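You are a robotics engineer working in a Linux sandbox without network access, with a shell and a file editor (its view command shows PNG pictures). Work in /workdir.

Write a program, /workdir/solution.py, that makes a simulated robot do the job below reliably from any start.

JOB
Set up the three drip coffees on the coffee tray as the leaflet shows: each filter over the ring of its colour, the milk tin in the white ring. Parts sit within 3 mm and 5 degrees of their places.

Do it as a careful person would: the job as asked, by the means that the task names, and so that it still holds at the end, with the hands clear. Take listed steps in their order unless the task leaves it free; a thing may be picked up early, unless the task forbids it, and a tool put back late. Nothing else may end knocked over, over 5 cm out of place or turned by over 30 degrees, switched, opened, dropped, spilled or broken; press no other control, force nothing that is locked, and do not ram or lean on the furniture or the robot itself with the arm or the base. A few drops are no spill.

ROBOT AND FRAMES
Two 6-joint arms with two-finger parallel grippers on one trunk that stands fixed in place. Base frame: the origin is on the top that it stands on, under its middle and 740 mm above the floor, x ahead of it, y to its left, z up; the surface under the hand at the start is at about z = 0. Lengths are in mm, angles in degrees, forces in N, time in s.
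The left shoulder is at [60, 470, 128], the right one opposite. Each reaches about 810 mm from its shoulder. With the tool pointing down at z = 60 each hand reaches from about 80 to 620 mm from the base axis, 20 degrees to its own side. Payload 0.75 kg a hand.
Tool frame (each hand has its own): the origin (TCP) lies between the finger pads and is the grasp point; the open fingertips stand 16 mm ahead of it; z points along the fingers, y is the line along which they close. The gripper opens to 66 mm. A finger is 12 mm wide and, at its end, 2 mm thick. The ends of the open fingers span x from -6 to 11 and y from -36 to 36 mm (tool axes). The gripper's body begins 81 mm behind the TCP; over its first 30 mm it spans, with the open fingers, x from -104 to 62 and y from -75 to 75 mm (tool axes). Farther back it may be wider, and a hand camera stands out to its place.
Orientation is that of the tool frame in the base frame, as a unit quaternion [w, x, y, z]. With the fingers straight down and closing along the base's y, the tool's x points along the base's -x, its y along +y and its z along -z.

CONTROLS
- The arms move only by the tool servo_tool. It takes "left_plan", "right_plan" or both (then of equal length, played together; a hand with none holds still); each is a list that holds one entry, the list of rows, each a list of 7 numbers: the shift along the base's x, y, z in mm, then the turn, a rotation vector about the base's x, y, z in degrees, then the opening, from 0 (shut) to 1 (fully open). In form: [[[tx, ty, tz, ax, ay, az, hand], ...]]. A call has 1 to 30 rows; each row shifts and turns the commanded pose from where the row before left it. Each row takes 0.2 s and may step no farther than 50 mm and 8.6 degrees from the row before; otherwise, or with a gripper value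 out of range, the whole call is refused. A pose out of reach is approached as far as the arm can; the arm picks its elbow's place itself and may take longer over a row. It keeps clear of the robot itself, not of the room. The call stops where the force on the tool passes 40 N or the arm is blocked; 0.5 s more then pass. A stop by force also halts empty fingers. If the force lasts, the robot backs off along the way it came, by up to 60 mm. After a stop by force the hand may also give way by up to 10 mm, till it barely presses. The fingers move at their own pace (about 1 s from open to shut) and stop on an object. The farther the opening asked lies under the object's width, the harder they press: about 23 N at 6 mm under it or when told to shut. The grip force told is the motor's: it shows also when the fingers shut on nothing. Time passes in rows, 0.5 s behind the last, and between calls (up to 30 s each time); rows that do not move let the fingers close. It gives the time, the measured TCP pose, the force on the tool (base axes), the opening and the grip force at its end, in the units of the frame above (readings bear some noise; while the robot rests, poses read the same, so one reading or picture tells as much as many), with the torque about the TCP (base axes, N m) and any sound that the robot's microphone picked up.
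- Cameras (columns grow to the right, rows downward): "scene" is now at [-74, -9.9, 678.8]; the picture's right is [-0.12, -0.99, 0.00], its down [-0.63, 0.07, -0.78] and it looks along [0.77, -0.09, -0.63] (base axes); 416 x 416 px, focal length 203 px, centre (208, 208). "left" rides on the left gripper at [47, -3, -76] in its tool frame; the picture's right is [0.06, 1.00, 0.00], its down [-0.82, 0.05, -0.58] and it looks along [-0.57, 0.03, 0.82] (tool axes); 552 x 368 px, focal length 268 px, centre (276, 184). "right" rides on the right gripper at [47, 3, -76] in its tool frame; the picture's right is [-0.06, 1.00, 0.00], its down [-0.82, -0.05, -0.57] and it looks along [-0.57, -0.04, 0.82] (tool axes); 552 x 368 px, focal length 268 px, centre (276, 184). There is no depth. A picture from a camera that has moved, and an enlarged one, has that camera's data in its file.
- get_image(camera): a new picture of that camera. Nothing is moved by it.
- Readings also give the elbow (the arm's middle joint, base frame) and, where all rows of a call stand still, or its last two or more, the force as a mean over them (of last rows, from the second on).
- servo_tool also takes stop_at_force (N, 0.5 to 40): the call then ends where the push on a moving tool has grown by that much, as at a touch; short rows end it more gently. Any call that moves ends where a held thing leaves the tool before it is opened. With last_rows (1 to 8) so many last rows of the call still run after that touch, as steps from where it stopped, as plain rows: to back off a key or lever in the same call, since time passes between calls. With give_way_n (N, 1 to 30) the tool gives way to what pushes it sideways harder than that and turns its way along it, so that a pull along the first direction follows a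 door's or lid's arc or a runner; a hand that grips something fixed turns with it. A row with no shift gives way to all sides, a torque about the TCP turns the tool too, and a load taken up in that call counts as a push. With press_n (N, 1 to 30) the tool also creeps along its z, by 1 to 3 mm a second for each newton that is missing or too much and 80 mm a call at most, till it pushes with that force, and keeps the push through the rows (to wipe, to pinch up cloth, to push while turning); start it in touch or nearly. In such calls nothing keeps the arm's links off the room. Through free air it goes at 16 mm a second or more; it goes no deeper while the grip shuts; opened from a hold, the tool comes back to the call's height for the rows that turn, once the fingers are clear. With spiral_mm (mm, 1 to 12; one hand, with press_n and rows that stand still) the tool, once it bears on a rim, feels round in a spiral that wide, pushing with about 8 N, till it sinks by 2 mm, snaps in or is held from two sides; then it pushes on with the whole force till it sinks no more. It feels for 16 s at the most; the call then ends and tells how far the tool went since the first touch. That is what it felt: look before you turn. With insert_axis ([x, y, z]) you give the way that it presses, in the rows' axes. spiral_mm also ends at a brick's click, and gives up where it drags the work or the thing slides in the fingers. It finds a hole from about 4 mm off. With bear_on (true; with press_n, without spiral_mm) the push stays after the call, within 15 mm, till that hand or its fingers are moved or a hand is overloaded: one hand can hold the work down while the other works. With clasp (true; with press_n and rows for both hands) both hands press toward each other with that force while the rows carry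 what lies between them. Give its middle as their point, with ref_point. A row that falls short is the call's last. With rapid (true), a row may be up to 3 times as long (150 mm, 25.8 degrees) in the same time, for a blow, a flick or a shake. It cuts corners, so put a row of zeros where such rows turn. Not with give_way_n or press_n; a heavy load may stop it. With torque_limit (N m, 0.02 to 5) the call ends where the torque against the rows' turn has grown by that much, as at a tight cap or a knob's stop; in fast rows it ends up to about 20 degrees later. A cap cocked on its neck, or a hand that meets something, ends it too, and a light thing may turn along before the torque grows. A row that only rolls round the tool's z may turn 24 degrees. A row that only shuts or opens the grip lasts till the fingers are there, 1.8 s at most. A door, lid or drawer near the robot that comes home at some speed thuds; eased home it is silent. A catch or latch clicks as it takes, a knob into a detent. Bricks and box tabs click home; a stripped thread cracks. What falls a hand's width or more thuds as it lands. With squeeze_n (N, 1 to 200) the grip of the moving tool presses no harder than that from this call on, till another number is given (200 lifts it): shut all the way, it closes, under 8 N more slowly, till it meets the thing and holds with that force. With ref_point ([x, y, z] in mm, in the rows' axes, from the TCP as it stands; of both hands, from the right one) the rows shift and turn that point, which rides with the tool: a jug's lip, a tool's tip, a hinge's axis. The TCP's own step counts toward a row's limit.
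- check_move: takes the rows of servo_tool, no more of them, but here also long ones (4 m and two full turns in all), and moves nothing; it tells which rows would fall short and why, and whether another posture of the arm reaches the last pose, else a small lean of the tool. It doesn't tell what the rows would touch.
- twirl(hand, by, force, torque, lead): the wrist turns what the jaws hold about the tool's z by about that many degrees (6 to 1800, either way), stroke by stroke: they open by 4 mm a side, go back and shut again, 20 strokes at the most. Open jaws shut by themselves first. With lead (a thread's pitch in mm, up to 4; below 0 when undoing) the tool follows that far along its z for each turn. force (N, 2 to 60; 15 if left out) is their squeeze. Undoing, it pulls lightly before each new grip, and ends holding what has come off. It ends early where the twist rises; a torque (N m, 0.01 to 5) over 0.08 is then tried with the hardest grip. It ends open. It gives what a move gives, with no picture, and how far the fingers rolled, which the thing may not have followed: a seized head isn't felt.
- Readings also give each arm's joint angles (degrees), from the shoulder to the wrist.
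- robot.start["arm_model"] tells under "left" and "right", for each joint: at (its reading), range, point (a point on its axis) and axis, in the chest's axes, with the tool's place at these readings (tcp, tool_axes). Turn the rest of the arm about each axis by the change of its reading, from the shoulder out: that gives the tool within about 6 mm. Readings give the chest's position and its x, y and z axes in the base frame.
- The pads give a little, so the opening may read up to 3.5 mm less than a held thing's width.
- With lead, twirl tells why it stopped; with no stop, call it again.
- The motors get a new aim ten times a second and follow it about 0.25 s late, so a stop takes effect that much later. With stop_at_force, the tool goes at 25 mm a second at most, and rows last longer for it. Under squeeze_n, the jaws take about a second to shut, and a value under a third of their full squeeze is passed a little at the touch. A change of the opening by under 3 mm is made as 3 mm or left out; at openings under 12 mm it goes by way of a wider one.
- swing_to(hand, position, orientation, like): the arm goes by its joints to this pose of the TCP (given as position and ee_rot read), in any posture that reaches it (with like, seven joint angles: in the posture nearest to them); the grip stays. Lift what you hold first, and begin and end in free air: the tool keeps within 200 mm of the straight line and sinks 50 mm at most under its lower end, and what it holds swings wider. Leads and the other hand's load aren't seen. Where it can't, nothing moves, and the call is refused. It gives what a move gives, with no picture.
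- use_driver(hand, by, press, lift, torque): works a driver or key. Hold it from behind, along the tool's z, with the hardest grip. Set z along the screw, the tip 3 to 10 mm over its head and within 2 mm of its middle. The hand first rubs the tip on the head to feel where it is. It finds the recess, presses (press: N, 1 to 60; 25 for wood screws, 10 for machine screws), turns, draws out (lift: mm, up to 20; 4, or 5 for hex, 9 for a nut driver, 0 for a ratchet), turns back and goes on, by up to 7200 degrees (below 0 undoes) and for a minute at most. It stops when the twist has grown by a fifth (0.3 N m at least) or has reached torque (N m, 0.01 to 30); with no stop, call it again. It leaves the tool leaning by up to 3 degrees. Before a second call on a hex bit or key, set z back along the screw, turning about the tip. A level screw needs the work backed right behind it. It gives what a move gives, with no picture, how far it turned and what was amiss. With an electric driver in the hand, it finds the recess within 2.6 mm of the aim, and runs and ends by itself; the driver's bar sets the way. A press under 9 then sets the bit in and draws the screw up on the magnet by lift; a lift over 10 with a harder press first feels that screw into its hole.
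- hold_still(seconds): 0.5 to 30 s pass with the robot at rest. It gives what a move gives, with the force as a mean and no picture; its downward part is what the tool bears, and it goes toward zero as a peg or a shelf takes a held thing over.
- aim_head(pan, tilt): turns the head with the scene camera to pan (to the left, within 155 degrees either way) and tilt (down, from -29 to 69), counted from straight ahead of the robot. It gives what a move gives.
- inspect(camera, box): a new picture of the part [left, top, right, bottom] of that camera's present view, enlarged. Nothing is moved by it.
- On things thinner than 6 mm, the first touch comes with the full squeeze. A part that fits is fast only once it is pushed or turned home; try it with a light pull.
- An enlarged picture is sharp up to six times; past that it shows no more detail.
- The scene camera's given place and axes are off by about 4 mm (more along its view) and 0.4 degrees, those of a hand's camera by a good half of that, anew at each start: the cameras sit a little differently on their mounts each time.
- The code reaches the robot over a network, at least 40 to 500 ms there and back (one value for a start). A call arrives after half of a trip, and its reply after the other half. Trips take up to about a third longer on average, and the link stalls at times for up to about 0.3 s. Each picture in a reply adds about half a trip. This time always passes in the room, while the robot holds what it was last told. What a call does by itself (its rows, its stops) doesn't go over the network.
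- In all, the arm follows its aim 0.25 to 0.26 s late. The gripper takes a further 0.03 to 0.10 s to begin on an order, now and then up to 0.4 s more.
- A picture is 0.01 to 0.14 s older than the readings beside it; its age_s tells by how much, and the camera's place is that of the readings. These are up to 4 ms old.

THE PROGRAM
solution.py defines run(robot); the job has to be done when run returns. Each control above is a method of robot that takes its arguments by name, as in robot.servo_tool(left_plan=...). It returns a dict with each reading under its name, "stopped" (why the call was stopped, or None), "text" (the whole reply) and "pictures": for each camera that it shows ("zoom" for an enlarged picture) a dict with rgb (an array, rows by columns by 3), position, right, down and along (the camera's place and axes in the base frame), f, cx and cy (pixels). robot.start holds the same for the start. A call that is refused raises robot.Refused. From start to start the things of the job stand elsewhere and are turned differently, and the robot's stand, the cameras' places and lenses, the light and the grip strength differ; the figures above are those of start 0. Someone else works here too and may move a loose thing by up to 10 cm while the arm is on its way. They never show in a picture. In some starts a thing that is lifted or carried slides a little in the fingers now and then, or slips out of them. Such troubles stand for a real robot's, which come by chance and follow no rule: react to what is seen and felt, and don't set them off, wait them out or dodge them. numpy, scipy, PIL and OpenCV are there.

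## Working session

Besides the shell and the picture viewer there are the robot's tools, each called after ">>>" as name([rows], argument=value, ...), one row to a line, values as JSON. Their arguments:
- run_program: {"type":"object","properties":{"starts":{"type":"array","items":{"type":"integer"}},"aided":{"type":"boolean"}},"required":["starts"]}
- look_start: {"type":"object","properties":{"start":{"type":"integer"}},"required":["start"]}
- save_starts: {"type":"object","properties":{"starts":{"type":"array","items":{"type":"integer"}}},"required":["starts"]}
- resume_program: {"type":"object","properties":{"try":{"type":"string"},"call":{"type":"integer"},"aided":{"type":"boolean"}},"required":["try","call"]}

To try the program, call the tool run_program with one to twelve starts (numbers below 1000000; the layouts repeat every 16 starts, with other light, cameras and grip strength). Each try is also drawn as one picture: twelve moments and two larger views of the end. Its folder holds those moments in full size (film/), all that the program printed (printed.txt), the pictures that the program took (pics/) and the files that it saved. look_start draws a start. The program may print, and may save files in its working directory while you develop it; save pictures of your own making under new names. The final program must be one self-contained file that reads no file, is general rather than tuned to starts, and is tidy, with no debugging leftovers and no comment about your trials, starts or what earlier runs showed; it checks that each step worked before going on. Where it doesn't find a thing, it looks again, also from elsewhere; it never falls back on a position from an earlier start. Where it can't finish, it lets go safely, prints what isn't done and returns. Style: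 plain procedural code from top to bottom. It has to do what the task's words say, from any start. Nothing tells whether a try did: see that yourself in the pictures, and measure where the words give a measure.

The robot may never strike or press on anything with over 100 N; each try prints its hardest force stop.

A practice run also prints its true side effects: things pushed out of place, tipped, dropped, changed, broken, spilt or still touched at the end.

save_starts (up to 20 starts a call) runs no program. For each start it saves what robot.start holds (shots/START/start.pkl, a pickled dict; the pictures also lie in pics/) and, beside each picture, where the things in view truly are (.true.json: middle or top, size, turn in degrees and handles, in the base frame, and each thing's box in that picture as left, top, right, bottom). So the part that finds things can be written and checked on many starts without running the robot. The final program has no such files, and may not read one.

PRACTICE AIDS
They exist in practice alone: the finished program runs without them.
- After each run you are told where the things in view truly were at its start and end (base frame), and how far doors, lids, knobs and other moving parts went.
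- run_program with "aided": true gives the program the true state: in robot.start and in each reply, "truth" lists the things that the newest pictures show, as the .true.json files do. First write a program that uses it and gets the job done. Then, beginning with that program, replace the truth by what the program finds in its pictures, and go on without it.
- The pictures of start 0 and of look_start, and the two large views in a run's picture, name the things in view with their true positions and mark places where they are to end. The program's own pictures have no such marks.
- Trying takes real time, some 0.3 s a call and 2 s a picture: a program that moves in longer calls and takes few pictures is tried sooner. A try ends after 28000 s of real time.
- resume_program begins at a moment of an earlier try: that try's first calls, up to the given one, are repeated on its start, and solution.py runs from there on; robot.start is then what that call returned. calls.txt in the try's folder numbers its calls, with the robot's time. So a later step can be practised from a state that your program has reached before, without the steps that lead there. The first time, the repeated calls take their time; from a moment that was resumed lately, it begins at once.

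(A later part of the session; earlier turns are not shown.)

View /workdir/runs/028_start155/film.png

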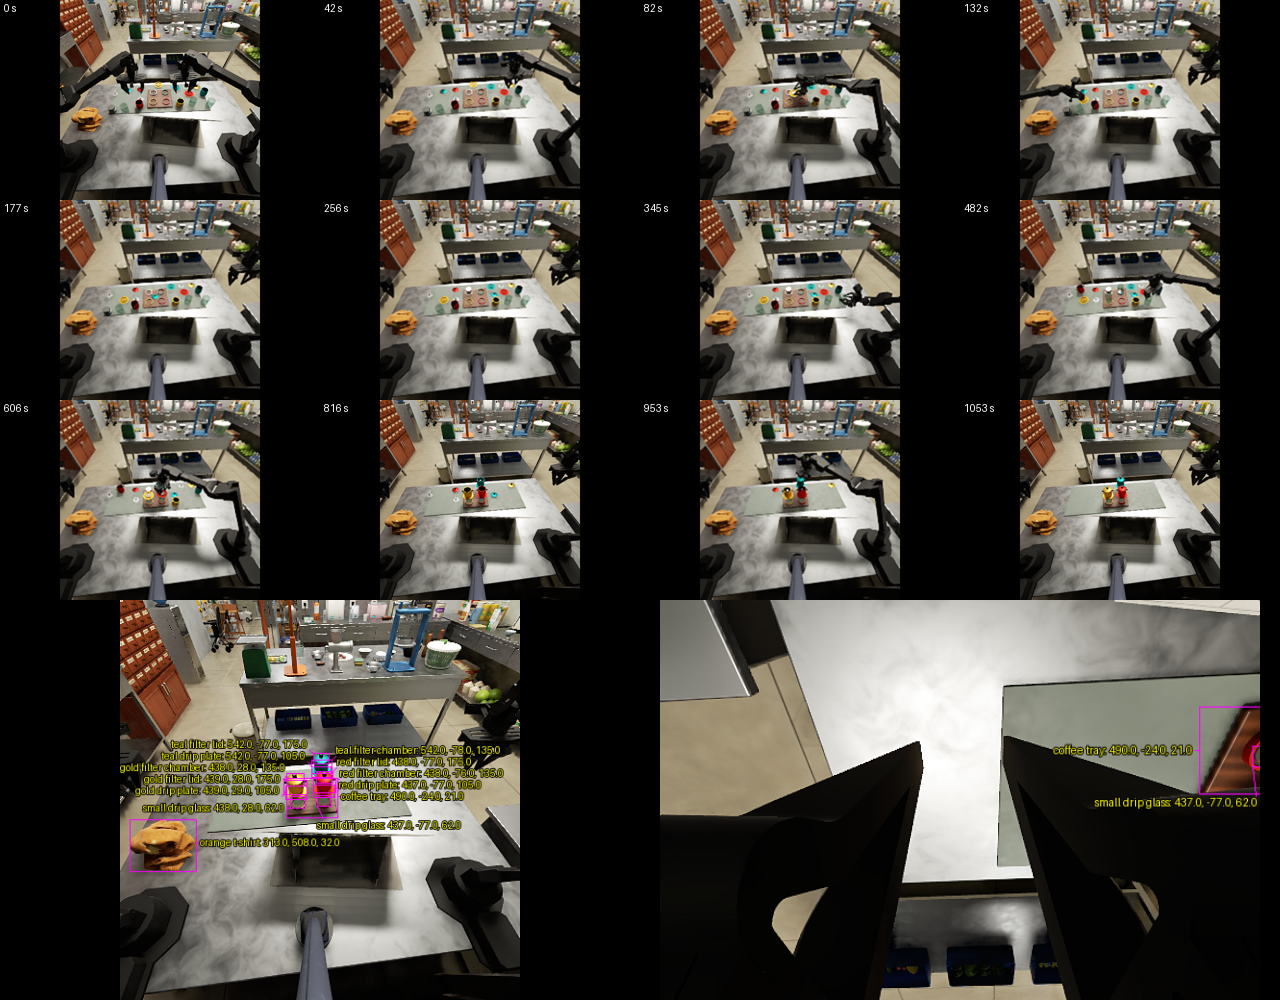

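```bash
cd /workdir; cat src/c_vision.py src/d_arm.py
```

```text
# ---------------------------------------------------------------- pictures and edge fits

def view_of(picture):
    """A picture made ready for edge searches. The columns of "R" are the camera's axes."""
    left, _, right = np.linalg.svd(np.array([picture[k] for k in ("right", "down", "along")]).T)
    rgb = picture["rgb"]
    tones = cv2.GaussianBlur(rgb.astype(np.float32), (0, 0), 0.6)
    return {"rgb": rgb, "tones": tones, "p": np.array(picture["position"], float),
            "R": left @ right, "f": picture["f"], "blocks": [],
            "centre": np.array([picture["cx"], picture["cy"]]) - 0.5}


def project(view, points):
    local = (np.asarray(points, float) - view["p"]) @ view["R"]
    return view["centre"] + view["f"] * local[..., :2] / np.maximum(local[..., 2:], 1.0)


def inside(view, pixels, margin):
    height, width = view["rgb"].shape[:2]
    return ((pixels >= margin).all(-1) & (pixels[..., 0] < width - 1 - margin)
            & (pixels[..., 1] < height - 1 - margin))


def hidden_by_robot(view, points):
    """Which points lie behind one of the view's convex blocks, given in the camera's frame."""
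    points = (points - view["p"]) @ view["R"]
    hidden = np.zeros(len(points), bool)
    for planes in view["blocks"]:
        start = points @ planes[:, :3].T + planes[:, 3]
        change = planes[:, 3] - start
        crossing = -start / np.where(np.abs(change) < 1e-9, 1e-9, change)
        enter = np.where(change < 0, crossing, 0).max(1)
        leave = np.where(change >= 0, crossing, 1).min(1)
        hidden |= np.maximum(enter, 0) < np.minimum(leave, 1)
    return hidden


def visible_outline(view, part, parts, spacing=None):
    """The part's edge points that this view can show, with their tangents."""
    if spacing is None:
        spacing = np.clip(4 * np.linalg.norm(part["p"] - view["p"]) / view["f"], 1.5, 6)
    points, tangents = outline(part, view["p"], spacing)
    keep = inside(view, project(view, points), 3) & ((points - view["p"]) @ view["R"][:, 2] > 20)
    points, tangents = points[keep], tangents[keep]
    keep = ~hidden_by_robot(view, points)
    points, tangents = points[keep], tangents[keep]
    others = [other for other in parts if other is not part]
    keep = ~hidden_by_parts(points, view["p"], [part] + others)
    return points[keep], tangents[keep]


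def tones_on(view, part, parts, circles):
    """The picture's colours where it shows the given circles of a part."""
    a = np.linspace(0, 2 * np.pi, 40, endpoint=False)
    points = np.vstack([np.c_[r * np.cos(a), r * np.sin(a), np.full(40, z)] for r, z in circles])
    points = points @ part["R"].T + part["p"]
    points = points[inside(view, project(view, points), 1)]
    points = points[~hidden_by_robot(view, points)]
    points = points[~hidden_by_parts(points, view["p"], [part] + parts)]
    column, row = np.rint(project(view, points)).astype(int).T
    return view["tones"][row, column]


def green_edge(view, glass):
    """All round a glass, whether the picture is a little greener inside its outline than outside."""
    hull = cv2.convexHull(np.float32(project(view, skin_in_place(glass))))[:, 0]
    border = np.vstack([np.linspace(a, b, int(np.linalg.norm(b - a)) + 1, endpoint=False)
                        for a, b in zip(hull, np.roll(hull, 1, 0))])
    sides = hull.mean(0) + np.multiply.outer([0.85, 1.15], border - hull.mean(0))
    sides = np.int32(np.rint(sides[:, inside(view, sides, 1).all(0)]))
    tones = np.log(view["tones"][sides[..., 1], sides[..., 0]] + 20)
    inner, outer = tones[..., 1] - tones[..., 0]
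    return (inner > outer + 0.015) & (inner < outer + 0.25)


def colour_credit(view, part, parts):
    """What a fallen glass gains or loses as a find by its tint, and a fallen tin by its blue bands."""
    if part["kind"] not in ("glass", "tin") or not is_fallen(part):
        return 0
    if part["kind"] == "glass":
        votes = green_edge(view, part)
    else:
        red, green, blue = tones_on(view, part, parts, [(25, 7.5), (25, 44.5)]).T + 20
        votes = (blue > 1.5 * red) & (blue > 1.15 * green)
    return 0.4 * (votes.mean() - 0.5) if len(votes) > 10 else 0


def tint_credit(view, part):
    """What a standing glass gains by a clear tint, as its edges are faint against a bright top."""
    votes = green_edge(view, part) if part["kind"] == "glass" and not is_fallen(part) else []
    return 0.1 if len(votes) > 10 and votes.mean() > 0.65 else 0


def pixels_and_normals(view, points, tangents):
    pixels = project(view, points)
    along = unit(project(view, points + 0.1 * tangents) - pixels)
    return pixels, np.stack([-along[..., 1], along[..., 0]], -1)


def direction_of(normals):
    return np.rint(np.arctan2(normals[:, 1], normals[:, 0]) * 8 / np.pi).astype(int) % 8


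def even_weights(normals):
    """Weights that let an outline's directions count alike, so that no straight edge passes for it."""
    directions = direction_of(normals)
    weights = 1 / (np.bincount(directions)[directions] + len(normals) / 16)
    return weights / weights.sum()


def nearest_edges(view, pixels, normals, reach):
    """For each pixel, the offset along its normal to the likeliest edge, and its strength."""
    count = int(2 * np.ceil(reach)) + 3
    offsets = np.arange(-count, count + 1) * 0.5
    tones = 0
    for shift in (-1.5, 0, 1.5):
        line = (pixels + shift * normals[:, ::-1] * [1, -1])[:, None] \
            + offsets[:, None] * normals[:, None]
        tones = tones + cv2.remap(view["tones"], np.float32(line), None, cv2.INTER_LINEAR,
                                  borderMode=cv2.BORDER_REPLICATE) / 3
    slope = np.linalg.norm(tones[:, 2:] - tones[:, :-2], axis=2)
    slope *= 100 / (tones.mean((1, 2))[:, None] + 60)
    before, here, after = slope[:, :-2], slope[:, 1:-1], slope[:, 2:]
    offsets = offsets[2:-2]
    merit = np.where((here > before) & (here >= after), here / (here + 8), 0)
    merit = merit * np.exp(-(offsets / reach) ** 2)
    best = np.arange(len(pixels)), merit.argmax(1)
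    bend = np.minimum(before[best] - 2 * here[best] + after[best], -1e-6)
    offset = offsets[best[1]] + np.clip(0.25 * (before[best] - after[best]) / bend, -0.3, 0.3)
    return offset, np.where(merit[best] > 0, here[best] ** 2 / (here[best] ** 2 + 12), 0)


def shift_body(body, twist, pivot):
    """Shifts a part or a view by twist[:3] and turns it about the pivot by twist[3:]."""
    rotation = turn(twist[3:])
    body["p"] = pivot + rotation @ (body["p"] - pivot) + twist[:3]
    body["R"] = rotation @ body["R"]


def loose(bodies, shift, degrees, pivot):
    """One unknown of a fit: bodies that move as one, and how far they may be off."""
    spread = np.r_[np.broadcast_to(shift, 3), np.broadcast_to(degrees, 3) * DEG]
    return {"bodies": bodies, "pivot": np.array(pivot, float), "twist": np.zeros(6),
            "prior": np.diag(1 / spread ** 2)}


def fit(sightings, unknowns, parts, reaches=(5, 3, 2, 1.5, 1.5)):
    """Moves the unknowns until the outlines of the (view, part) sightings lie on edges.

    Returns, for each sighting, the share of its outline that found an edge and the
    number of its points. Each unknown gets "spread", how unsure it still is.
    """
    size = 6 * len(unknowns)
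    local = []
    for round_number, reach in enumerate(reaches):
        if round_number in (0, 2):
            local = [visible_outline(view, part, parts) for view, part in sightings]
            local = [((points - part["p"]) @ part["R"], tangents @ part["R"])
                     for (points, tangents), (_, part) in zip(local, sightings)]
        rows, misses, weights, support = [np.zeros((0, size))], [[]], [[]], []
        for (view, part), (points, tangents) in zip(sightings, local):
            if len(points) < 4:
                support.append((0.0, 0))
                continue
            points, tangents = points @ part["R"].T + part["p"], tangents @ part["R"].T
            pixels, normals = pixels_and_normals(view, points, tangents)
            miss, strength = nearest_edges(view, pixels, normals, reach)
            support.append((strength * (np.abs(miss) < 1.0) @ even_weights(normals), len(points)))
            depth = (points - view["p"]) @ view["R"][:, 2]
            outward = np.sum(normals * (pixels - view["centre"]), 1)
            slope = np.c_[view["f"] * normals, -outward] @ view["R"].T / depth[:, None]
            row = np.zeros((len(points), size))
            for k, unknown in enumerate(unknowns):
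                sign = (any(body is part for body in unknown["bodies"])
                        - any(body is view for body in unknown["bodies"]))
                if sign:
                    arm = points - unknown["pivot"] - unknown["twist"][:3]
                    row[:, 6 * k:6 * k + 6] = sign * np.c_[slope, np.cross(arm, slope)]
            rows.append(row)
            misses.append(miss)
            weights.append(strength)
        rows, misses, weights = np.vstack(rows), np.hstack(misses), np.hstack(weights)
        prior = np.zeros((size, size))
        for k, unknown in enumerate(unknowns):
            prior[6 * k:6 * k + 6, 6 * k:6 * k + 6] = unknown["prior"]
        so_far = np.hstack([unknown["twist"] for unknown in unknowns])
        step = np.zeros(size)
        for _ in range(4):
            weight = weights / (1 + ((misses - rows @ step) / (0.4 * reach)) ** 2) ** 2
            evidence = rows.T @ (rows * weight[:, None])
            step = np.linalg.solve(evidence + prior, rows.T @ (weight * misses) - prior @ so_far)
        for k, unknown in enumerate(unknowns):
            own = slice(6 * k, 6 * k + 6)
            for body in unknown["bodies"]:
                shift_body(body, step[own], unknown["pivot"] + unknown["twist"][:3])
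            unknown["twist"] = unknown["twist"] + step[own]
            unknown["spread"] = np.linalg.inv(evidence + prior)[own, own]
    return [(share + colour_credit(view, part, parts), count)
            for (share, count), (view, part) in zip(support, sightings)]


def edge_maps(view, blur):
    """For eight directions, how clearly an edge with that normal lies at each pixel."""
    key = ("maps", blur)
    if key not in view:
        tones = 100 * np.log(view["tones"] + 60)
        gx, gy = cv2.Sobel(tones, cv2.CV_32F, 1, 0) / 8, cv2.Sobel(tones, cv2.CV_32F, 0, 1) / 8
        xx, xy, yy = (gx * gx).sum(2), (gx * gy).sum(2), (gy * gy).sum(2)
        maps = []
        for angle in np.arange(8) * np.pi / 8:
            c, s = np.float32(np.cos(angle)), np.float32(np.sin(angle))
            power = np.maximum(c * c * xx + 2 * c * s * xy + s * s * yy, 0)
            clear = cv2.GaussianBlur(power / (xx + yy + 8) * (power / (xx + yy + 1e-3)) ** 2,
                                     (0, 0), blur)
            maps.append(clear - 0.7 * cv2.blur(clear, (21, 21)))
        view[key] = np.pad(np.array(maps), ((0, 0), (1, 1), (1, 1)))
    return view[key]


def edge_score(view, pixels, normals, blur):
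    """The mean edge clarity over the last axis of an array of pixels."""
    maps = edge_maps(view, blur)
    column = np.clip(pixels[..., 0] + 1.5, 0, maps.shape[2] - 1).astype(int)
    row = np.clip(pixels[..., 1] + 1.5, 0, maps.shape[1] - 1).astype(int)
    return maps[direction_of(normals), row, column] @ even_weights(normals)


def best_twist(view, points, tangents, twists, pivot, blur=1.0):
    """Of many small motions of an outline, the one that lays it best on the edges."""
    pick = slice(None, None, len(points) // 250 + 1)
    points, tangents = points[pick], tangents[pick]
    _, normals = pixels_and_normals(view, points, tangents)
    scores = []
    for chunk in np.array_split(twists, len(twists) // 2000 + 1):
        moved = (points - pivot) @ turn(chunk[:, 3:]).transpose(0, 2, 1) + pivot
        scores.append(edge_score(view, project(view, moved + chunk[:, None, :3]), normals, blur))
    scores = np.hstack(scores)
    return twists[scores.argmax()], scores.max()


def twist_grid(*axes):
    """All sums of steps along the given (twist of one step, steps to either side) axes."""
    counts = np.array(list(itertools.product(*[range(-n, n + 1) for _, n in axes])))
    return counts @ np.array([step for step, _ in axes], float)


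# ---------------------------------------------------------------- the arm's geometry

HANDS = ("left", "right")
SHOULDER = {"left": np.array([60.0, 470, 128.1]), "right": np.array([60.0, -470, 128.1])}
POST_TOP = np.array([0.0, 0, 190])
UPPER_ARM, FOREARM, WRIST = 305.85, 300.0, 199.8
ELBOW_OFFSET = 11.23 * DEG
LOWEST = np.array([-170, -95, 13, -120, 14, -170]) * DEG
HIGHEST = np.array([170, 69, 165, 120, 120, 170]) * DEG
FULL_OPENING = 66.0
HOME = {"left": np.array([300.0, 430, 300]), "right": np.array([300.0, -470, 300])}


def pointing(azimuth, lean):
    """The tool's axes with the fingers leaning from straight down toward the azimuth."""
    return about_z(azimuth) @ about_y(np.pi - lean)


def forward(hand, q):
    """The tool's position and axes, and each joint's axis and a point on it."""
    heading = about_z(q[0])
    elbow = SHOULDER[hand] + heading @ about_y(q[1] + ELBOW_OFFSET)[:, 2] * UPPER_ARM
    forearm = heading @ about_y(q[1] + q[2])
    wrist = elbow + forearm[:, 2] * FOREARM
    rolled = forearm @ about_z(q[3])
    axes = rolled @ about_y(q[4]) @ about_z(q[5])
    joint_axes = np.array([UP, heading[:, 1], heading[:, 1], forearm[:, 2], rolled[:, 1], axes[:, 2]])
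    joint_points = np.array([SHOULDER[hand], SHOULDER[hand], elbow, wrist, wrist, wrist])
    return wrist + axes[:, 2] * WRIST, axes, joint_axes, joint_points


def inverse(hand, position, axes):
    """The joint angles for a pose of the tool, and the reach that is left over."""
    wrist = position - WRIST * axes[:, 2] - SHOULDER[hand]
    heading, out = np.arctan2(wrist[1], wrist[0]), np.hypot(wrist[0], wrist[1])
    span = np.hypot(out, wrist[2])
    cosine = (span ** 2 - UPPER_ARM ** 2 - FOREARM ** 2) / (2 * UPPER_ARM * FOREARM)
    bend = np.arccos(np.clip(cosine, -1, 1))
    pitch = np.arctan2(out, wrist[2]) - np.arctan2(FOREARM * np.sin(bend),
                                                   UPPER_ARM + FOREARM * np.cos(bend))
    m = (about_z(heading) @ about_y(pitch + bend)).T @ axes
    q = [heading, pitch - ELBOW_OFFSET, bend + ELBOW_OFFSET, np.arctan2(m[1, 2], m[0, 2]),
         np.arccos(np.clip(m[2, 2], -1, 1)), np.arctan2(m[2, 1], -m[2, 0])]
    return np.array(q), UPPER_ARM + FOREARM - span


def reach_left(hand, pose):
    """How much farther the arm could stretch at this pose; below zero if it can't take it."""
    q, left_over = inverse(hand, *pose)
    return left_over if (q > LOWEST).all() and (q < HIGHEST).all() else min(left_over, -1)


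def leaned(hand, pose, spare):
    """The pose, leaning outward as much more as it takes to leave that reach to spare."""
    position, axes = pose
    for _ in range(12):
        q, left_over = inverse(hand, position, axes)
        if left_over > spare:
            break
        axes = turn(about_z(q[0])[:, 1] * (left_over - spare - 0.5) / WRIST) @ axes
    return position, axes


def gravity_torques(hand, q):
    """What the arm's weight asks of each joint, in N m."""
    _, axes, joint_axes, points = forward(hand, q)
    masses = [((points[1] + points[2]) / 2, 0.8), ((points[2] + points[3]) / 2, 0.75),
              (points[3] + 70 * axes[:, 2], 0.8)]
    return np.array([sum(mass * np.cross(UP, middle - points[joint]) @ joint_axes[joint]
                         for middle, mass in masses[first:]) * 9.81e-3
                     for joint, first in enumerate((0, 0, 1, 2, 2, 2))])


def slab(*levels):
    """The corners of a convex block from levels (z, x from, x to, y from, y to)."""
    return np.array([[x, y, z] for z, x0, x1, y0, y1 in levels
                     for x in (x0, x1) for y in (y0, y1)], float)


def planes_of(corners):
    return np.unique(np.round(ConvexHull(corners).equations, 5), axis=0)


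def skin_of(corners, spacing):
    """Points on the side faces and the two ends of a slab."""
    levels = corners.reshape(-1, 2, 2, 3)
    points = []
    for upper, lower in zip(levels, levels[1:]):
        count = int(np.abs(upper - lower).max() / spacing) + 2
        for share in np.linspace(0, 1, count):
            low, high = (upper + share * (lower - upper))[[0, 1], [0, 1]]
            xs, ys = (np.linspace(low[k], high[k], int((high - low)[k] / spacing) + 2) for k in (0, 1))
            points += [[x, y, low[2]] for x in xs for y in ys
                       if share in (0, 1) or x in xs[[0, -1]] or y in ys[[0, -1]]]
    return np.array(points)


# The gripper in its tool frame. The finger is given with its pad at y = 0.
FINGER = slab((16.5, -3, 7.5, 0, 2.5), (-15, -14, 19, 0, 14), (-46, -26, 30, 0, 22),
              (-70, -20, 24, 0, 22))
GRIPPER = [slab((-68, -22, 22, -77, 77), (-95, -22, 22, -77, 77)),
           slab((-92, -46, 22, -22, 22), (-215, -46, 32, -32, 32)),
           slab((-85, -128, -45, -28, 28), (-132, -128, -45, -28, 28)),
           slab((-71, 20, 50, -12, 12), (-83, 20, 60, -12, 12), (-93, 20, 60, -12, 12))]
FINGER_PLANES = planes_of(FINGER)
GRIPPER_PLANES = [planes_of(corners) for corners in GRIPPER]
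FINGER_SKIN = np.vstack([skin_of(FINGER[:8], 6), skin_of(FINGER[4:], 16)])
GRIPPER_SKIN = np.vstack([skin_of(corners, 20) for corners in GRIPPER])
PAD = np.array([[x, 0, 16.5 - depth] for depth in np.arange(0, 20, 0.5)
                for x in np.linspace(-3 - depth / 3, 7.5 + depth / 3, int(21 + depth * 4 / 3))])
# The edges of the open fingers that the hand's camera sees against the background.
FINGER_LINES = np.array([
    [[7.1, -33, 16.7], [-2.7, -33, 16.3]], [[-3.4, -33, 7.6], [-11.6, -33, -40.5]],
    [[8.4, -40.3, 10.2], [19.5, -37, -21.9]], [[7.1, 33, 16.7], [-2.8, 33, 16.4]],
    [[-3.4, 33, 7.6], [-11.6, 33, -40.5]], [[8.3, 40.6, 10.5], [17.4, 38.7, -16.6]]])


def placed_planes(planes, position, axes, margin=0):
    normals = planes[:, :3] @ axes.T
    return np.c_[normals, planes[:, 3] - normals @ position - margin]


def gripper_blocks(pose, opening, margin, with_body):
    """The gripper as convex blocks in the base frame, to tell what it hides."""
    finger = FINGER_PLANES - np.outer(FINGER_PLANES[:, 1] * opening / 2, [0, 0, 0, 1])
    blocks = [finger, finger * [1, -1, 1, 1]] + (GRIPPER_PLANES if with_body else [])
    return [placed_planes(planes, *pose, margin) for planes in blocks]
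```

```bash
cd /workdir; cat src/e_survey.py
```

```text
# ---------------------------------------------------------------- finding things

COLOURS, COLOURED = ("teal", "gold", "red"), ("plate", "chamber", "lid")
HUES = {"red": 0, "gold": 45, "teal": 182}
# Circles (radius, height) on the faces that show a part's colour.
PAINTED = {"plate": [(34, 8), (14, 0)], "chamber": [(28.4, 52)], "lid": [(21, 12), (14, 0)],
           "ring": [(28.7, 12)], "disc": [(14, 3), (14, 0)], "tin": [(14, 52)], "glass": [(27, 45)]}
BLUE_PRINT, RED_PRINT = ([(25, z) for z in heights] for heights in (range(30, 37), range(16, 23)))
COUNT = {"tin": 1, "glass": 3, "plate": 3, "chamber": 3, "disc": 3, "lid": 3}
FOOT = 24.0
# How far from upright a dropped part may come to rest, propped up or fallen over, in degrees.
TIPPED = {"glass": (22, 87), "tin": (22, 90), "plate": (22, 44, 148, 170),
          "chamber": (22, 46, 71, 90), "disc": (22, 122), "lid": (22, 139)}
MAT_FROM, MAT_TO, MAT_TOP = np.array([-139.5, -399]), np.array([178.5, 399]), 8.0
TRAY_HALF, TRAY_TOP, RING_OFFSET = 102.5, 22.0, 52.0
WORK_AREA = np.array([[270.0, -600], [720, 430]])
SCAN_STEP = 2.0
TABLE_AREA = np.array([[-120.0, -630], [700, 620]])


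def stitched(whole, tiles):
    """Enlarged pictures of one view as one picture, each as bright as the whole view."""
    f = tiles[0]["f"]
    corner = np.min([[-tile["cx"], -tile["cy"]] for tile in tiles], 0)
    size = np.max([tile["rgb"].shape[1::-1] - np.array([tile["cx"], tile["cy"]])
                   for tile in tiles], 0) - corner
    size = tuple(int(side) for side in size)
    total, weights = 0, 1e-6
    for tile in tiles:
        height, width = tile["rgb"].shape[:2]
        scale = f / whole["f"]
        left, top = np.rint([whole["cx"] - tile["cx"] / scale, whole["cy"] - tile["cy"] / scale])
        crop = whole["rgb"][int(top):int(top + height / scale), int(left):int(left + width / scale)]
        levels = np.linspace(5, 95, 5)
        toned = np.interp(tile["rgb"], np.r_[0, np.percentile(tile["rgb"], levels), 256],
                          np.r_[0, np.percentile(crop, levels), 256]).astype(np.float32)
        rows, columns = np.arange(height), np.arange(width)
        feather = np.outer(np.minimum(rows, rows[::-1]) + 0.1,
                           np.minimum(columns, columns[::-1]) + 0.1).astype(np.float32)
        shift = np.c_[np.eye(2), -np.array([tile["cx"], tile["cy"]]) - corner]
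        weight = cv2.warpAffine(feather, shift, size)[..., None]
        total = total + weight * cv2.warpAffine(toned, shift, size, borderMode=cv2.BORDER_REPLICATE)
        weights = weights + weight
    return dict(tiles[0], rgb=np.uint8(np.minimum(total / weights + 0.5, 255)),
                cx=-corner[0], cy=-corner[1])


def head_tiles(robot, world, corners, side):
    """Enlarged pictures from the head that hold all the given points, each so many pixels wide."""
    pixels = project(world["head"], corners)
    low, high = pixels.min(0), pixels.max(0)
    counts = np.ceil((high - low) / (side - 2)).astype(int)
    stride = np.minimum(side - 2, (high - low - side).clip(0) / np.maximum(counts - 1, 1))
    last = np.array(world["head"]["rgb"].shape[1::-1]) - side
    tiles = []
    for cell in np.ndindex(*counts):
        first = (low + high - side) / 2 + stride * (np.array(cell) - (counts - 1) / 2)
        left, top = (int(v) for v in np.clip(first, 0, last))
        reply = robot.inspect(camera="scene", box=[left, top, left + side, top + side])
        tiles.append(reply["pictures"]["zoom"])
    return tiles


def head_view(world, picture):
    return dict(view_of(picture), p=world["head"]["p"], R=world["head"]["R"])


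def box_corners(low, high):
    return np.array(list(itertools.product(*zip(low, high))), float)


def tints_of(view, part, parts):
    """How strongly the part's painted face shows each of the colours."""
    tones = tones_on(view, part, parts, PAINTED[part["kind"]])
    if len(tones) < 3:
        return dict.fromkeys(HUES, 0)
    hue, saturation, _ = cv2.cvtColor(tones[None], cv2.COLOR_RGB2HSV)[0].T
    apart = {colour: (hue - middle + 180) % 360 - 180 for colour, middle in HUES.items()}
    return {colour: np.percentile(saturation * np.exp(-(apart[colour] / 30) ** 2), 60)
            for colour in HUES}


def read_label(view, tin, parts):
    """Turns a tin end for end if its label shows the red print over the blue."""
    bands = [tones_on(view, tin, parts, circles) for circles in (BLUE_PRINT, RED_PRINT)]
    if min(len(tones) for tones in bands) > 20:
        upper, lower = (np.mean(np.log((tones[:, 2] + 20) / (tones[:, 0] + 20))) for tones in bands)
        if upper < lower - 0.01:
            shift_body(tin, np.r_[0, 0, 0, np.pi * tin["R"][:, 0]], middle_of(tin))


def paint_of(view, part, parts):
    """The part's colour, or None if it is grey or clear."""
    tints = tints_of(view, part, parts)
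    colour = max(tints, key=tints.get)
    return colour if tints[colour] > 0.3 else None


def beyond_mat(mat, places):
    """For each place (x, y), the way to it from the nearest point of the mat."""
    local = (places - mat["p"][:2]) @ mat["R"][:2, :2]
    return (local - np.clip(local, MAT_FROM, MAT_TO)) @ mat["R"][:2, :2].T


def depth_in_mat(mat, place):
    """How far inside the mat's edge a place lies; less than zero outside."""
    local = (place[:2] - mat["p"][:2]) @ mat["R"][:2, :2]
    return min((local - MAT_FROM).min(), (MAT_TO - local).min())


def on_tray(world, places):
    """For each place (x, y), whether it is on the tray, and whether a foot there is on a ring."""
    local = np.abs((places - world["tray"]["p"][:2]) @ world["tray"]["R"][:2, :2])
    from_ring = np.linalg.norm(local - RING_OFFSET, axis=1)
    on = local.max(1) < TRAY_HALF
    return on, on & (from_ring > 4) & (from_ring < RADIUS["ring"] + FOOT)


def resting(world, places):
    """How an upright part rests at each place: on the tray, the mat, its edge or the table."""
    beyond = beyond_mat(world["mat"], places)
    gap = np.linalg.norm(beyond, axis=1)
    tilt = np.where((gap > 0) & (gap < FOOT), np.arcsin(MAT_TOP / (FOOT + gap)), 0)
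    on, on_ring = on_tray(world, places)
    height = np.where(on, TRAY_TOP + 8 * on_ring, np.where(gap > 0, FOOT * np.sin(tilt), MAT_TOP))
    hinge = unit(np.c_[-beyond[:, 1], beyond[:, 0], np.zeros(len(gap))])
    return np.c_[places, height], turn(hinge * tilt[:, None])


def lying_offset(kind, axes):
    """The place of a fallen part with these axes, from the point on the ground under its middle."""
    lowest = (np.array(SHAPES[kind]["solid"]) @ [-np.linalg.norm(axes[:2, 2]), axes[2, 2]]).min()
    return np.r_[-axes[:2, 2] * HEIGHT[kind] / 2, -lowest]


def lying(world, kind, tilt, heading, places):
    """How a fallen part lies with its middle at each place and its top toward the heading."""
    axes = about_z(heading) @ about_y(tilt)
    return resting(world, places)[0] + lying_offset(kind, axes), np.tile(axes, (len(places), 1, 1))


def anywhere(points):
    return np.full(len(points), 0.5)


def changed_at(world, points):
    """For each point, from 0 to 1, whether the head sees something new there."""
    last = np.array(world["changed"].shape[::-1]) - 1
    column, row = np.rint(project(world["head"], points)).astype(int).clip(0, last).T
    return world["changed"][row, column]


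def scan(view, kind, area, poses_at, parts, likely=anywhere):
    """How well a part's outline fits at the likely places of a grid over the area."""
    xs, ys = (np.arange(low, high, SCAN_STEP) for low, high in zip(*area))
    grid = np.stack(np.meshgrid(xs, ys, indexing="ij"), -1)
    chosen = np.max([likely(np.insert(grid.reshape(-1, 2), 2, height, 1))
                     for height in (25, max(25, HEIGHT[kind]))], 0).reshape(grid.shape[:2]) > 0.1
    scores = np.zeros(grid.shape[:2], np.float32)
    for i, j in itertools.product(range(0, len(xs), 35), range(0, len(ys), 35)):
        block = np.s_[i:i + 35, j:j + 35]
        if not chosen[block].any():
            continue
        positions, rotations = poses_at(grid[block][chosen[block]])
        sample = new_part(kind, None, positions.mean(0), rotations[len(rotations) // 2])
        points, tangents = outline(sample, view["p"], 2 * SCAN_STEP)
        seen = ~hidden_by_parts(points, view["p"], [sample] + parts)
        if seen.sum() < 10:
            continue
        _, normals = pixels_and_normals(view, points[seen], tangents[seen])
        local = (points[seen] - sample["p"]) @ sample["R"]
        pixels = project(view, local @ rotations.transpose(0, 2, 1) + positions[:, None])
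        scores[block][chosen[block]] = edge_score(view, pixels, normals, 1.5)
    return grid, scores


def guesses(view, world, kind, area, ways, parts, likely):
    """The part at the places where it fits best, each in the best of the ways that it may rest."""
    grids, scores = zip(*[scan(view, kind, area, way, parts, likely) for way in ways])
    choice, scores = np.argmax(scores, 0), np.max(scores, 0)
    cells = np.argwhere((scores == cv2.dilate(scores, np.ones((11, 11)))) & (scores > 0))
    cells = cells[np.argsort(-scores[tuple(cells.T)])[:40]]
    poses = [ways[choice[i, j]](grids[0][i, j][None]) for i, j in cells]
    found = [new_part(kind, None, position[0], rotation[0]) for position, rotation in poses]
    if "leaflet" in world:
        found = [part for part in found if (world["leaflet"] @ np.r_[middle_of(part), 1] >= 0).any()]
    return [part for part in found
            if not any(claims_same_place(view, part, other) for other in parts)][:14]


def rests_level(world, part):
    """Whether the part is about upright, and away from the edges that it could lean on."""
    depth = depth_in_mat(world["mat"], part["p"])
    on_ring = on_tray(world, part["p"][None, :2])[1][0]
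    off_tray = np.abs((part["p"] - world["tray"]["p"]) @ world["tray"]["R"])[:2].max() - TRAY_HALF
    return (tilt_of(part) < 4 * DEG and not on_ring and not -FOOT - 3 < depth < 4
            and not -4 < off_tray < RADIUS[part["kind"]])


def freedom(world, part):
    """The unknown for a part at rest: it keeps its height and stays level where it must."""
    if rests_level(world, part):
        return loose([part], [5, 5, 0.2], [0.1, 0.1, 3], part["p"])
    return loose([part], [5, 5, 1.5], [4, 4, 3], part["p"])


def tilts_and_shifts(part, shifts, degrees, tilts):
    """Twists on a grid: shifts along the base's axes, and tilts of the part's own axis."""
    axes = [(np.r_[way, 0, 0, 0] * step, count) for way, (step, count) in zip(np.eye(3), shifts)]
    axes += [(np.r_[0, 0, 0, hinge] * degrees * DEG, tilts) for hinge in part["R"].T[:2]]
    return twist_grid(*axes)


def borrowed(view, part, parts):
    """The share of a find's outline that runs along the outlines of the known parts."""
    pixels, normals = pixels_and_normals(view, *visible_outline(view, part, parts))
    taken = np.zeros(len(pixels), bool)
    ray = unit(middle_of(part) - view["p"])
    for other in parts:
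        if np.linalg.norm(np.cross(ray, middle_of(other) - view["p"])) < 110:
            theirs, across = pixels_and_normals(view, *visible_outline(view, other, parts))
            apart = pixels[:, None] - theirs
            taken |= ((np.linalg.norm(apart, axis=2) < 4) & (np.abs(np.sum(apart * across, 2)) < 1.5)
                      & (np.abs(normals @ across.T) > 0.92)).any(1)
    return taken @ even_weights(normals) if taken.any() else 0


def settle(view, world, part, parts):
    """Fits a part that was roughly found. Returns the share of its outline on edges of its own."""
    if not rests_level(world, part):
        points, tangents = visible_outline(view, part, parts)
        if len(points) > 10:
            pivot = points.mean(0)
            twists = tilts_and_shifts(part, [(1.5, 2)] * 2, 3, 4)
            shift_body(part, best_twist(view, points, tangents, twists, pivot)[0], pivot)
    share, count = fit([(view, part)], [freedom(world, part)], parts, (4, 3, 2, 1.5))[0]
    return (share - borrowed(view, part, parts)) * min(1, count / 40)


def turn_handles(view, part, parts):
    """Turns a chamber about its axis till its black handles lie where the picture shows them."""
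    part["handles"] = False
    angles = np.arange(0, 180, 2) * DEG
    knob = np.array([[side * out, across, HANDLE_HEIGHT + up] for side in (1, -1)
                     for out in (31, 35, 39) for across, up in ((0, 5), (4, 2), (-4, 2), (0, -2))])
    points = np.vstack([knob @ (part["R"] @ about_z(angle)).T + part["p"] for angle in angles])
    pixels = project(view, points)
    seen = (inside(view, pixels, 1) & ~hidden_by_parts(points, view["p"], [part] + parts)
            & ~hidden_by_robot(view, points))
    if seen.mean() < 0.3:
        return
    column, row = np.rint(pixels[seen]).astype(int).T
    tones = view["tones"][row, column]
    light = np.percentile(tones.max(1), 70)
    black = np.exp(-(np.ptp(tones, axis=1) / (0.12 * light)) ** 2 - (tones.max(1) / (0.6 * light)) ** 2)
    votes = np.zeros(len(points))
    votes[seen] = black - 0.15
    votes = votes.reshape(len(angles), -1).sum(1)
    votes = sum(np.roll(votes, shift) for shift in range(-3, 4))
    part["R"], part["handles"] = part["R"] @ about_z(angles[votes.argmax()]), True


def reaches_into(part, other):
    """Whether a part goes well into the body of a glass, a tin or a chamber."""
    x, y, z = ((skin_in_place(part) - other["p"]) @ other["R"]).T
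    within = (np.hypot(x, y) < FOOT - 4) & (z > 5) & (z < HEIGHT[other["kind"]] - 5)
    return HEIGHT[other["kind"]] > 40 and within.sum() > 2


def claims_same_place(view, part, other):
    """Whether two finds overlap in the room, or show as one thing in the picture."""
    apart = np.linalg.norm((middle_of(part) - middle_of(other))[:2])
    if max(tilt_of(part), tilt_of(other)) > 20 * DEG:
        return apart < 28 or apart < 80 and (reaches_into(part, other) or reaches_into(other, part))
    tops = [each["p"] + each["R"][:, 2] * SHAPES[each["kind"]]["rims"][0][1] for each in (part, other)]
    rays = unit(np.array(tops) - view["p"])
    return apart < 40 or np.linalg.norm(rays[0] - rays[1]) * np.linalg.norm(tops[0] - view["p"]) < 14


def standing(world, but=None):
    return [part for part in world["parts"] + list(world["rings"].values()) if part is not but]


def missing_parts(world):
    """The parts whose places aren't known, each as (kind, colour)."""
    wanted = [(kind, colour) for kind, count in COUNT.items()
              for colour in (COLOURS if kind in COLOURED else [None] * count)]
    for part in world["parts"]:
        wanted.remove((part["kind"], part["colour"]))
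    return wanted


def rate_find(view, world, part, parts, likely):
    """Fits a find, and gives it its colour and its "share", which tells how far to trust it."""
    part["share"] = settle(view, world, part, parts)
    part["share"] += 0.3 * (likely(skin_in_place(part)).mean() - 0.5)
    part["share"] -= 0.15 * sum(np.linalg.norm(middle_of(part) - middle_of(other)) < 15
                                for other in world["lost"] if other["kind"] == part["kind"])
    part["colour"] = paint_of(view, part, parts)
    if (part["kind"], part["colour"]) == ("glass", "teal") or (
            part["kind"] not in COLOURED and part["colour"] and is_fallen(part)):
        part["colour"], part["share"] = None, 0.8 * part["share"]


def find_parts(view, world, area, likely=anywhere, tipped_too=False, least=0.42):
    """Looks for the missing parts in an area. Adds those that fit to the world, and returns them."""
    wanted, known, found, candidates = missing_parts(world), standing(world), [], []
    for kind in sorted({kind for kind, _ in wanted}):
        candidates += guesses(view, world, kind, area, [partial(resting, world)], known, likely)
        for tilt in TIPPED[kind] * tipped_too:
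            for headings in np.arange(0, 360, 10 if 45 < tilt < 145 else 30).reshape(-1, 12):
                ways = [partial(lying, world, kind, tilt * DEG, angle * DEG) for angle in headings]
                candidates += guesses(view, world, kind, area, ways, known, likely)[:8]
    stale = candidates
    while wanted and candidates:
        for part in stale:
            rate_find(view, world, part, known + found, likely)
        fitting = [part for part in candidates if (part["kind"], part["colour"]) in wanted]
        best = max(fitting, key=lambda part: part["share"], default=None)
        if best is None or best["share"] < least:
            break
        found.append(best)
        wanted.remove((best["kind"], best["colour"]))
        candidates = [part for part in candidates if not claims_same_place(view, part, best)
                      and any(part["kind"] == kind for kind, _ in wanted)]
        stale = [part for part in candidates if np.linalg.norm(part["p"] - best["p"]) < 130]
    world["parts"] += found
    for part in found:
        if part["kind"] == "chamber":
            turn_handles(view, part, standing(world, part))
        if part["kind"] == "tin" and is_fallen(part):
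            read_label(view, part, standing(world, part))
    return found


def level_at(height):
    return lambda places: (np.c_[places, np.full(len(places), height)],
                           np.tile(np.eye(3), (len(places), 1, 1)))


def find_rings(view, parts):
    """The tray's four rings by colour, and the tray's middle and axes; None if unclear."""
    grid, scores = scan(view, "ring", [[330, -330], [660, 280]], level_at(TRAY_TOP), parts)
    corners = box_corners([-RING_OFFSET] * 2, [RING_OFFSET] * 2)
    best = (-np.inf,)
    for yaw in np.arange(-45, 45, 1.5) * DEG:
        offsets = corners @ about_z(yaw)[:2, :2].T / SCAN_STEP
        total = sum(cv2.warpAffine(scores, np.c_[np.eye(2), -offset[::-1]], scores.shape[::-1])
                    for offset in offsets)
        best = max(best, (total.max(), yaw, total.argmax()))
    tray = new_part("tray", None, [*grid.reshape(-1, 2)[best[2]], TRAY_TOP], about_z(best[1]))
    rings = [new_part("ring", None, tray["p"] + tray["R"][:, :2] @ corner) for corner in corners]
    body = loose(rings + [tray], [5, 5, 0.1], [0.05, 0.05, 3], tray["p"])
    support = fit([(view, ring) for ring in rings], [body], parts, (5, 4, 3, 2))
    if np.mean([share for share, _ in support]) < 0.35:
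        return None
    tints = [tints_of(view, ring, parts) for ring in rings]
    colours = max(itertools.permutations(COLOURS + ("white",)),
                  key=lambda order: sum(tint.get(colour, 0) for tint, colour in zip(tints, order)))
    for ring, colour in zip(rings, colours):
        ring["colour"] = colour
    return dict(zip(colours, rings)), tray


def find_mat(view, tray):
    """The mat, which lies under the tray."""
    mat = new_part("mat", None, [*tray["p"][:2], MAT_TOP], tray["R"])
    corners = np.c_[box_corners(MAT_FROM, MAT_TO), np.zeros(4)]
    mat["lines"] = corners[[[0, 1], [1, 3], [3, 2], [2, 0]]]
    steps = np.diag([1, 1, 0, 0, 0, 0.25 * DEG])
    twists = twist_grid((steps[0], 8), (steps[1], 8), (steps[5], 8))
    twist, _ = best_twist(view, *visible_outline(view, mat, []), twists, mat["p"], 1.5)
    shift_body(mat, twist, mat["p"])
    return mat


def find_leaflet(whole):
    """The leaflet's stand as a block, found by the outline of its foot."""
    foot = new_part("stand", None, [200, -30, 0])
    corners = np.c_[box_corners([-95, -210], [95, 210]), np.zeros(4)]
    foot["lines"] = corners[[[0, 1], [1, 3], [3, 2], [2, 0]]]
    steps = np.diag([3, 3, 0, 0, 0, 1.5 * DEG])
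    twists = twist_grid((steps[0], 12), (steps[1], 55), (steps[5], 8))
    twist, _ = best_twist(whole, *visible_outline(whole, foot, []), twists, foot["p"])
    shift_body(foot, twist, foot["p"])
    wedge = slab((0, -100, 99, -215, 215), (272, -75, -45, -215, 215))
    return placed_planes(planes_of(wedge), foot["p"], foot["R"])


def refine_head(view, world, with_mat):
    """Corrects the head camera's height and tilt, by the things that lie level."""
    fixed = list(world["rings"].values()) + [world["mat"]] * with_mat
    unknowns = [loose([view], [0.1, 0.1, 6], [0.5, 0.5, 0.01], world["tray"]["p"]),
                loose(list(world["rings"].values()) + [world["tray"]], [5, 5, 0.05],
                      [0.02, 0.02, 2], world["tray"]["p"]),
                loose([world["mat"]], [5, 5, 0.05], [0.02, 0.02, 2], world["mat"]["p"])]
    unknowns += [freedom(world, part) for part in world["parts"]]
    fit([(view, part) for part in fixed + world["parts"]], unknowns, world["parts"],
        (5, 4, 3, 2, 2, 1.5, 1.5))
    world["head"].update(p=view["p"], R=view["R"])
```

```bash
cd /workdir; cat src/g_motion.py
```

```text
# ---------------------------------------------------------------- moving an arm

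# The hand lies off its reading by: joint offsets, sag of four joints per N m, shift and
# tilt of the shoulder, shift and tilt of the tool, and a rest that holds only nearby.
ERROR_SIZES = np.r_[np.array([1, 1, 1, 2, 2, 3, 0.3, 0.5, 2, 2]) * DEG, 6, 6, 3, 0.5 * DEG, 0.5 * DEG,
                    0.7, 0.7, 0.7, 0.3 * DEG, 0.3 * DEG, [0.5] * 3, [0.12 * DEG] * 3]
SHOULDER_SHIFT, NEARBY = slice(10, 13), slice(20, 26)
# A joint rests off its command by a sag, and by friction against its last motion.
SAG_PER_TORQUE = np.array([0, -0.18, -0.13, -1.6, -1.0, 0]) * DEG
FRICTION = np.array([0.33, 0.15, 0, 0, 0.1, 0.2]) * DEG
FRICTION_PER_TORQUE = np.array([0, 0.09, 0.135, 0, 0, 0]) * DEG
MOST_LEAD = np.array([0.8, 0.8, 2.0, 0.8, 2.0, 0.8]) * DEG
# The servo takes a row's shift and turn in whole steps of so many millimetres and degrees.
ROW_GRAIN = np.repeat([0.1, 0.01], 3)
SQUEEZE = 16
NUDGE = 4.0


def new_arm(hand, reply):
    arm = {"hand": hand, "errors": np.zeros(len(ERROR_SIZES)), "spread": np.diag(ERROR_SIZES ** 2),
           "directions": np.zeros(6), "lead": np.zeros(6), "opening": FULL_OPENING, "held": None,
           "looked_from": np.zeros(3)}
    note_reading(arm, reply)
    return arm


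def note_reading(arm, reply):
    hand = arm["hand"]
    w, x, y, z = reply[hand + "_ee_rot"]
    axes = Rotation.from_quat([x, y, z, w]).as_matrix()
    arm["read"] = np.array(reply[hand + "_position"], float), axes
    arm["q"] = inverse(hand, *arm["read"])[0]
    arm["width"] = reply[hand + "_opening"]
    arm["posture"] = list(reply[hand + "_joint angles"])


def true_pose(hand, q, errors):
    """Where the tool truly is at these joint readings."""
    sag = np.r_[0, errors[6:10], 0] * gravity_torques(hand, q)
    position, axes = forward(hand, q + errors[:6] + sag)[:2]
    tilt = turn([*errors[13:15], 0])
    position = tilt @ (position + axes @ errors[15:18] - SHOULDER[hand]) + SHOULDER[hand]
    return (position + errors[SHOULDER_SHIFT] + errors[20:23],
            turn(errors[23:]) @ tilt @ axes @ turn([*errors[18:20], 0]))


def pose_of(arm):
    return true_pose(arm["hand"], arm["q"], arm["errors"])


def twist_between(start, end):
    return np.r_[end[0] - start[0], turn_of(end[1] @ start[1].T)]


def joints_for(arm, pose):
    """The readings at which the tool truly takes the pose; short of reach it leans more."""
    hand, aim = arm["hand"], pose
    for _ in range(3):
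        q = inverse(hand, *aim)[0]
        read, true = forward(hand, q), true_pose(hand, q, arm["errors"])
        aim = read[0] + pose[0] - true[0], pose[1] @ true[1].T @ read[1]
    return inverse(hand, *leaned(hand, aim, 2))[0]


def lag_of(arm, q, directions):
    """How far the commands lead the joints when these come in the given directions."""
    torques = gravity_torques(arm["hand"], q)
    return SAG_PER_TORQUE * torques + directions * (FRICTION + FRICTION_PER_TORQUE * np.abs(torques))


def command_for(arm, q, directions):
    command = q + lag_of(arm, q, directions) + arm["lead"]
    command[2] = max(command[2], LOWEST[2])
    return forward(arm["hand"], command)[:2]


def swing(robot, arm, command):
    """Moves the arm by its joints, which also makes its commanded pose known."""
    x, y, z, w = Rotation.from_matrix(command[1]).as_quat().tolist()
    try:
        note_reading(arm, robot.swing_to(hand=arm["hand"], position=command[0].tolist(),
                                         orientation=[w, x, y, z], like=arm["posture"]))
    except robot.Refused:
        command = arm["read"]
    arm["command"] = command


def send(robot, arm, commands):
    """Plays commanded poses as rows. Returns whether they ran without a stop."""
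    rows = []
    for command in commands:
        twist = twist_between(arm["command"], command) / [1, 1, 1, DEG, DEG, DEG]
        count = int(max(np.linalg.norm(twist[:3]) / 48, np.linalg.norm(twist[3:]) / 8.4)) + 1
        step = np.rint(twist / count / ROW_GRAIN) * ROW_GRAIN
        rows += [[*step.tolist(), arm["opening"] / FULL_OPENING]] * count
        position, axes = arm["command"]
        arm["command"] = position + count * step[:3], turn(count * step[3:] * DEG) @ axes
    for first in range(0, len(rows), 30):
        plan = {arm["hand"] + "_plan": [rows[first:first + 30]]}
        try:
            reply = robot.servo_tool(**plan, squeeze_n=SQUEEZE)
        except robot.Refused:
            reply = dict(robot.hold_still(seconds=0.5), stopped="refused")
        note_reading(arm, reply)
        if reply["stopped"]:
            arm["directions"], arm["lead"] = np.zeros(6), np.zeros(6)
            swing(robot, arm, command_for(arm, arm["q"], 0))
            return False
    return True


def set_opening(robot, arm, opening):
    arm["opening"] = min(opening, FULL_OPENING)
    return send(robot, arm, [arm["command"]] * 2)


def follow(robot, arm, corners):
    """Takes the tool along straight legs, each begun and ended slowly."""
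    pose, q, commands = pose_of(arm), arm["q"], []
    arm["lead"] = np.zeros(6)
    for corner in corners:
        way = distance_between(pose, corner)
        times = np.linspace(0, 1, int(min(27, 2 + way / 40 + 0.7 * np.sqrt(way))) + 1)
        shares = times ** 2 * (3 - 2 * times)
        path = np.array([q] + [joints_for(arm, each)
                               for each in poses_between(arm["hand"], pose, corner, shares[1:])])
        directions = np.clip(np.diff(path, axis=0) / np.diff(shares)[:, None] / (0.04 * DEG), -1, 1)
        leg = [command_for(arm, q, 0.7 * directions[0])]
        leg += [command_for(arm, each, direction) for each, direction in zip(path[1:], directions)]
        if len(commands) + len(leg) > 29:
            if not send(robot, arm, commands):
                return False
            commands = []
        pose, q, commands = corner, path[-1], commands + leg
        arm["directions"] = directions[-1]
    return send(robot, arm, commands)


def place_of(pose, point):
    return pose[0] + pose[1] @ point


def nudge(robot, arm, shift, axes, point, way):
    """A small step that shifts a point of the tool, and turns the tool toward the axes if it can.

    The wrist makes the fine corrections. The three big joints stick, so they only go on
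    in the directions that the way of approach asks of them.
    """
    hand, q, last = arm["hand"], arm["q"], arm["directions"]
    position, read, joint_axes, joint_points = forward(hand, q)
    slopes = np.c_[np.cross(joint_axes, position + read @ point - joint_points), joint_axes].T
    onward = np.linalg.solve(slopes, np.r_[way, 0, 0, 0])
    allowed = np.where(np.abs(onward) > 0.04 * DEG, np.sign(onward), np.rint(last))[:3]
    low = np.r_[np.where(allowed < 0, -1, -1e-6), -1, -1, -1]
    high = np.r_[np.where(allowed > 0, 1, 1e-6), 1, 1, 1]
    weights = 1 / np.array([0.3, 0.3, 0.6, 1.5 * DEG, 1.5 * DEG, 1.0 * DEG])
    wanted = np.r_[shift, turn_of(axes @ pose_of(arm)[1].T)]
    step = lsq_linear(np.vstack([slopes * weights[:, None], np.eye(6) / (5 * DEG)]),
                      np.r_[wanted * weights, np.zeros(6)], (low, high)).x
    lead = inverse(hand, *arm["command"])[0] - q - lag_of(arm, q, last)
    most = MOST_LEAD + [0, abs(arm["lead"][2]) / 2, 0, 0, 0, 0]
    arm["lead"] = np.clip((arm["lead"] + lead) / 2, -most, most)
    arm["directions"] = np.where(np.abs(step) > 0.02 * DEG, np.sign(step), last)
    return send(robot, arm, [command_for(arm, q + step, arm["directions"])])


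def ease_to(robot, arm, pose, point, way, tolerance, gate=0.0):
    """Feeds a point of the tool along the way to where the pose puts it, and mends its aim.

    The gate, so far before the end, is passed only when well aimed. Returns whether the
    point got there, or stuck just short of it and well past the gate.
    """
    waits, pushes, nearest, outside = 0, 0, np.inf, True
    for _ in range(30):
        miss = place_of(pose, point) - place_of(pose_of(arm), point)
        ahead = miss @ way
        aside = miss - ahead * way
        if ahead < nearest - 1:
            nearest, pushes = ahead, 0
        if outside and ahead < gate:
            waits, outside = 0, False
        advance = np.clip(ahead, 0, NUDGE)
        if ahead < 1.2 and np.linalg.norm(aside) < tolerance + max(0, -ahead - 1) / 2 + waits / 8:
            return True
        if ahead > gate > 0 and np.linalg.norm(aside) > 1.1 + waits / 8:
            advance = min(advance, max(0, ahead - gate - 3))
        waits += advance < 1.2
        pushes += advance / NUDGE / (2 if ahead > gate + 4 > 4 else 1)
        if pushes > 4.5:
            break
        if not nudge(robot, arm, aside + advance * way, pose[1], point, way):
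            return False
    return ahead < (min(gate - 2, 4) if gate else 2.5)


def travel(robot, world, arm, pose, anyhow=False):
    """Takes the hand and what it holds to a pose, over the things in between.

    With anyhow, it takes the highest way where no way keeps the usual room.
    """
    hand, held, start = arm["hand"], arm["held"], pose_of(arm)
    load = None if held is None else load_of(held, arm["hold"])
    opening = arm["width"] if held else max(arm["width"], arm["opening"])
    corners = route(world, hand, start, pose, opening, standing(world, held), load)
    if corners is None:
        if not anyhow:
            return False
        corners = [raised(hand, start, 320, 0), raised(hand, pose, 320, 0), pose]
    ways = [distance_between(a, b) for a, b in zip([start] + corners, corners)]
    return follow(robot, arm, [corner for corner, way in zip(corners[:-1], ways) if way > 1] + [pose])


def park(robot, world, arm):
    """Takes the hand out of the way and out of the head camera's sight."""
    home = HOME[arm["hand"]], pointing(0, 0)
    for _ in range(3):
        if distance_between(pose_of(arm), home) > 50:
            travel(robot, world, arm, home, anyhow=True)
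```

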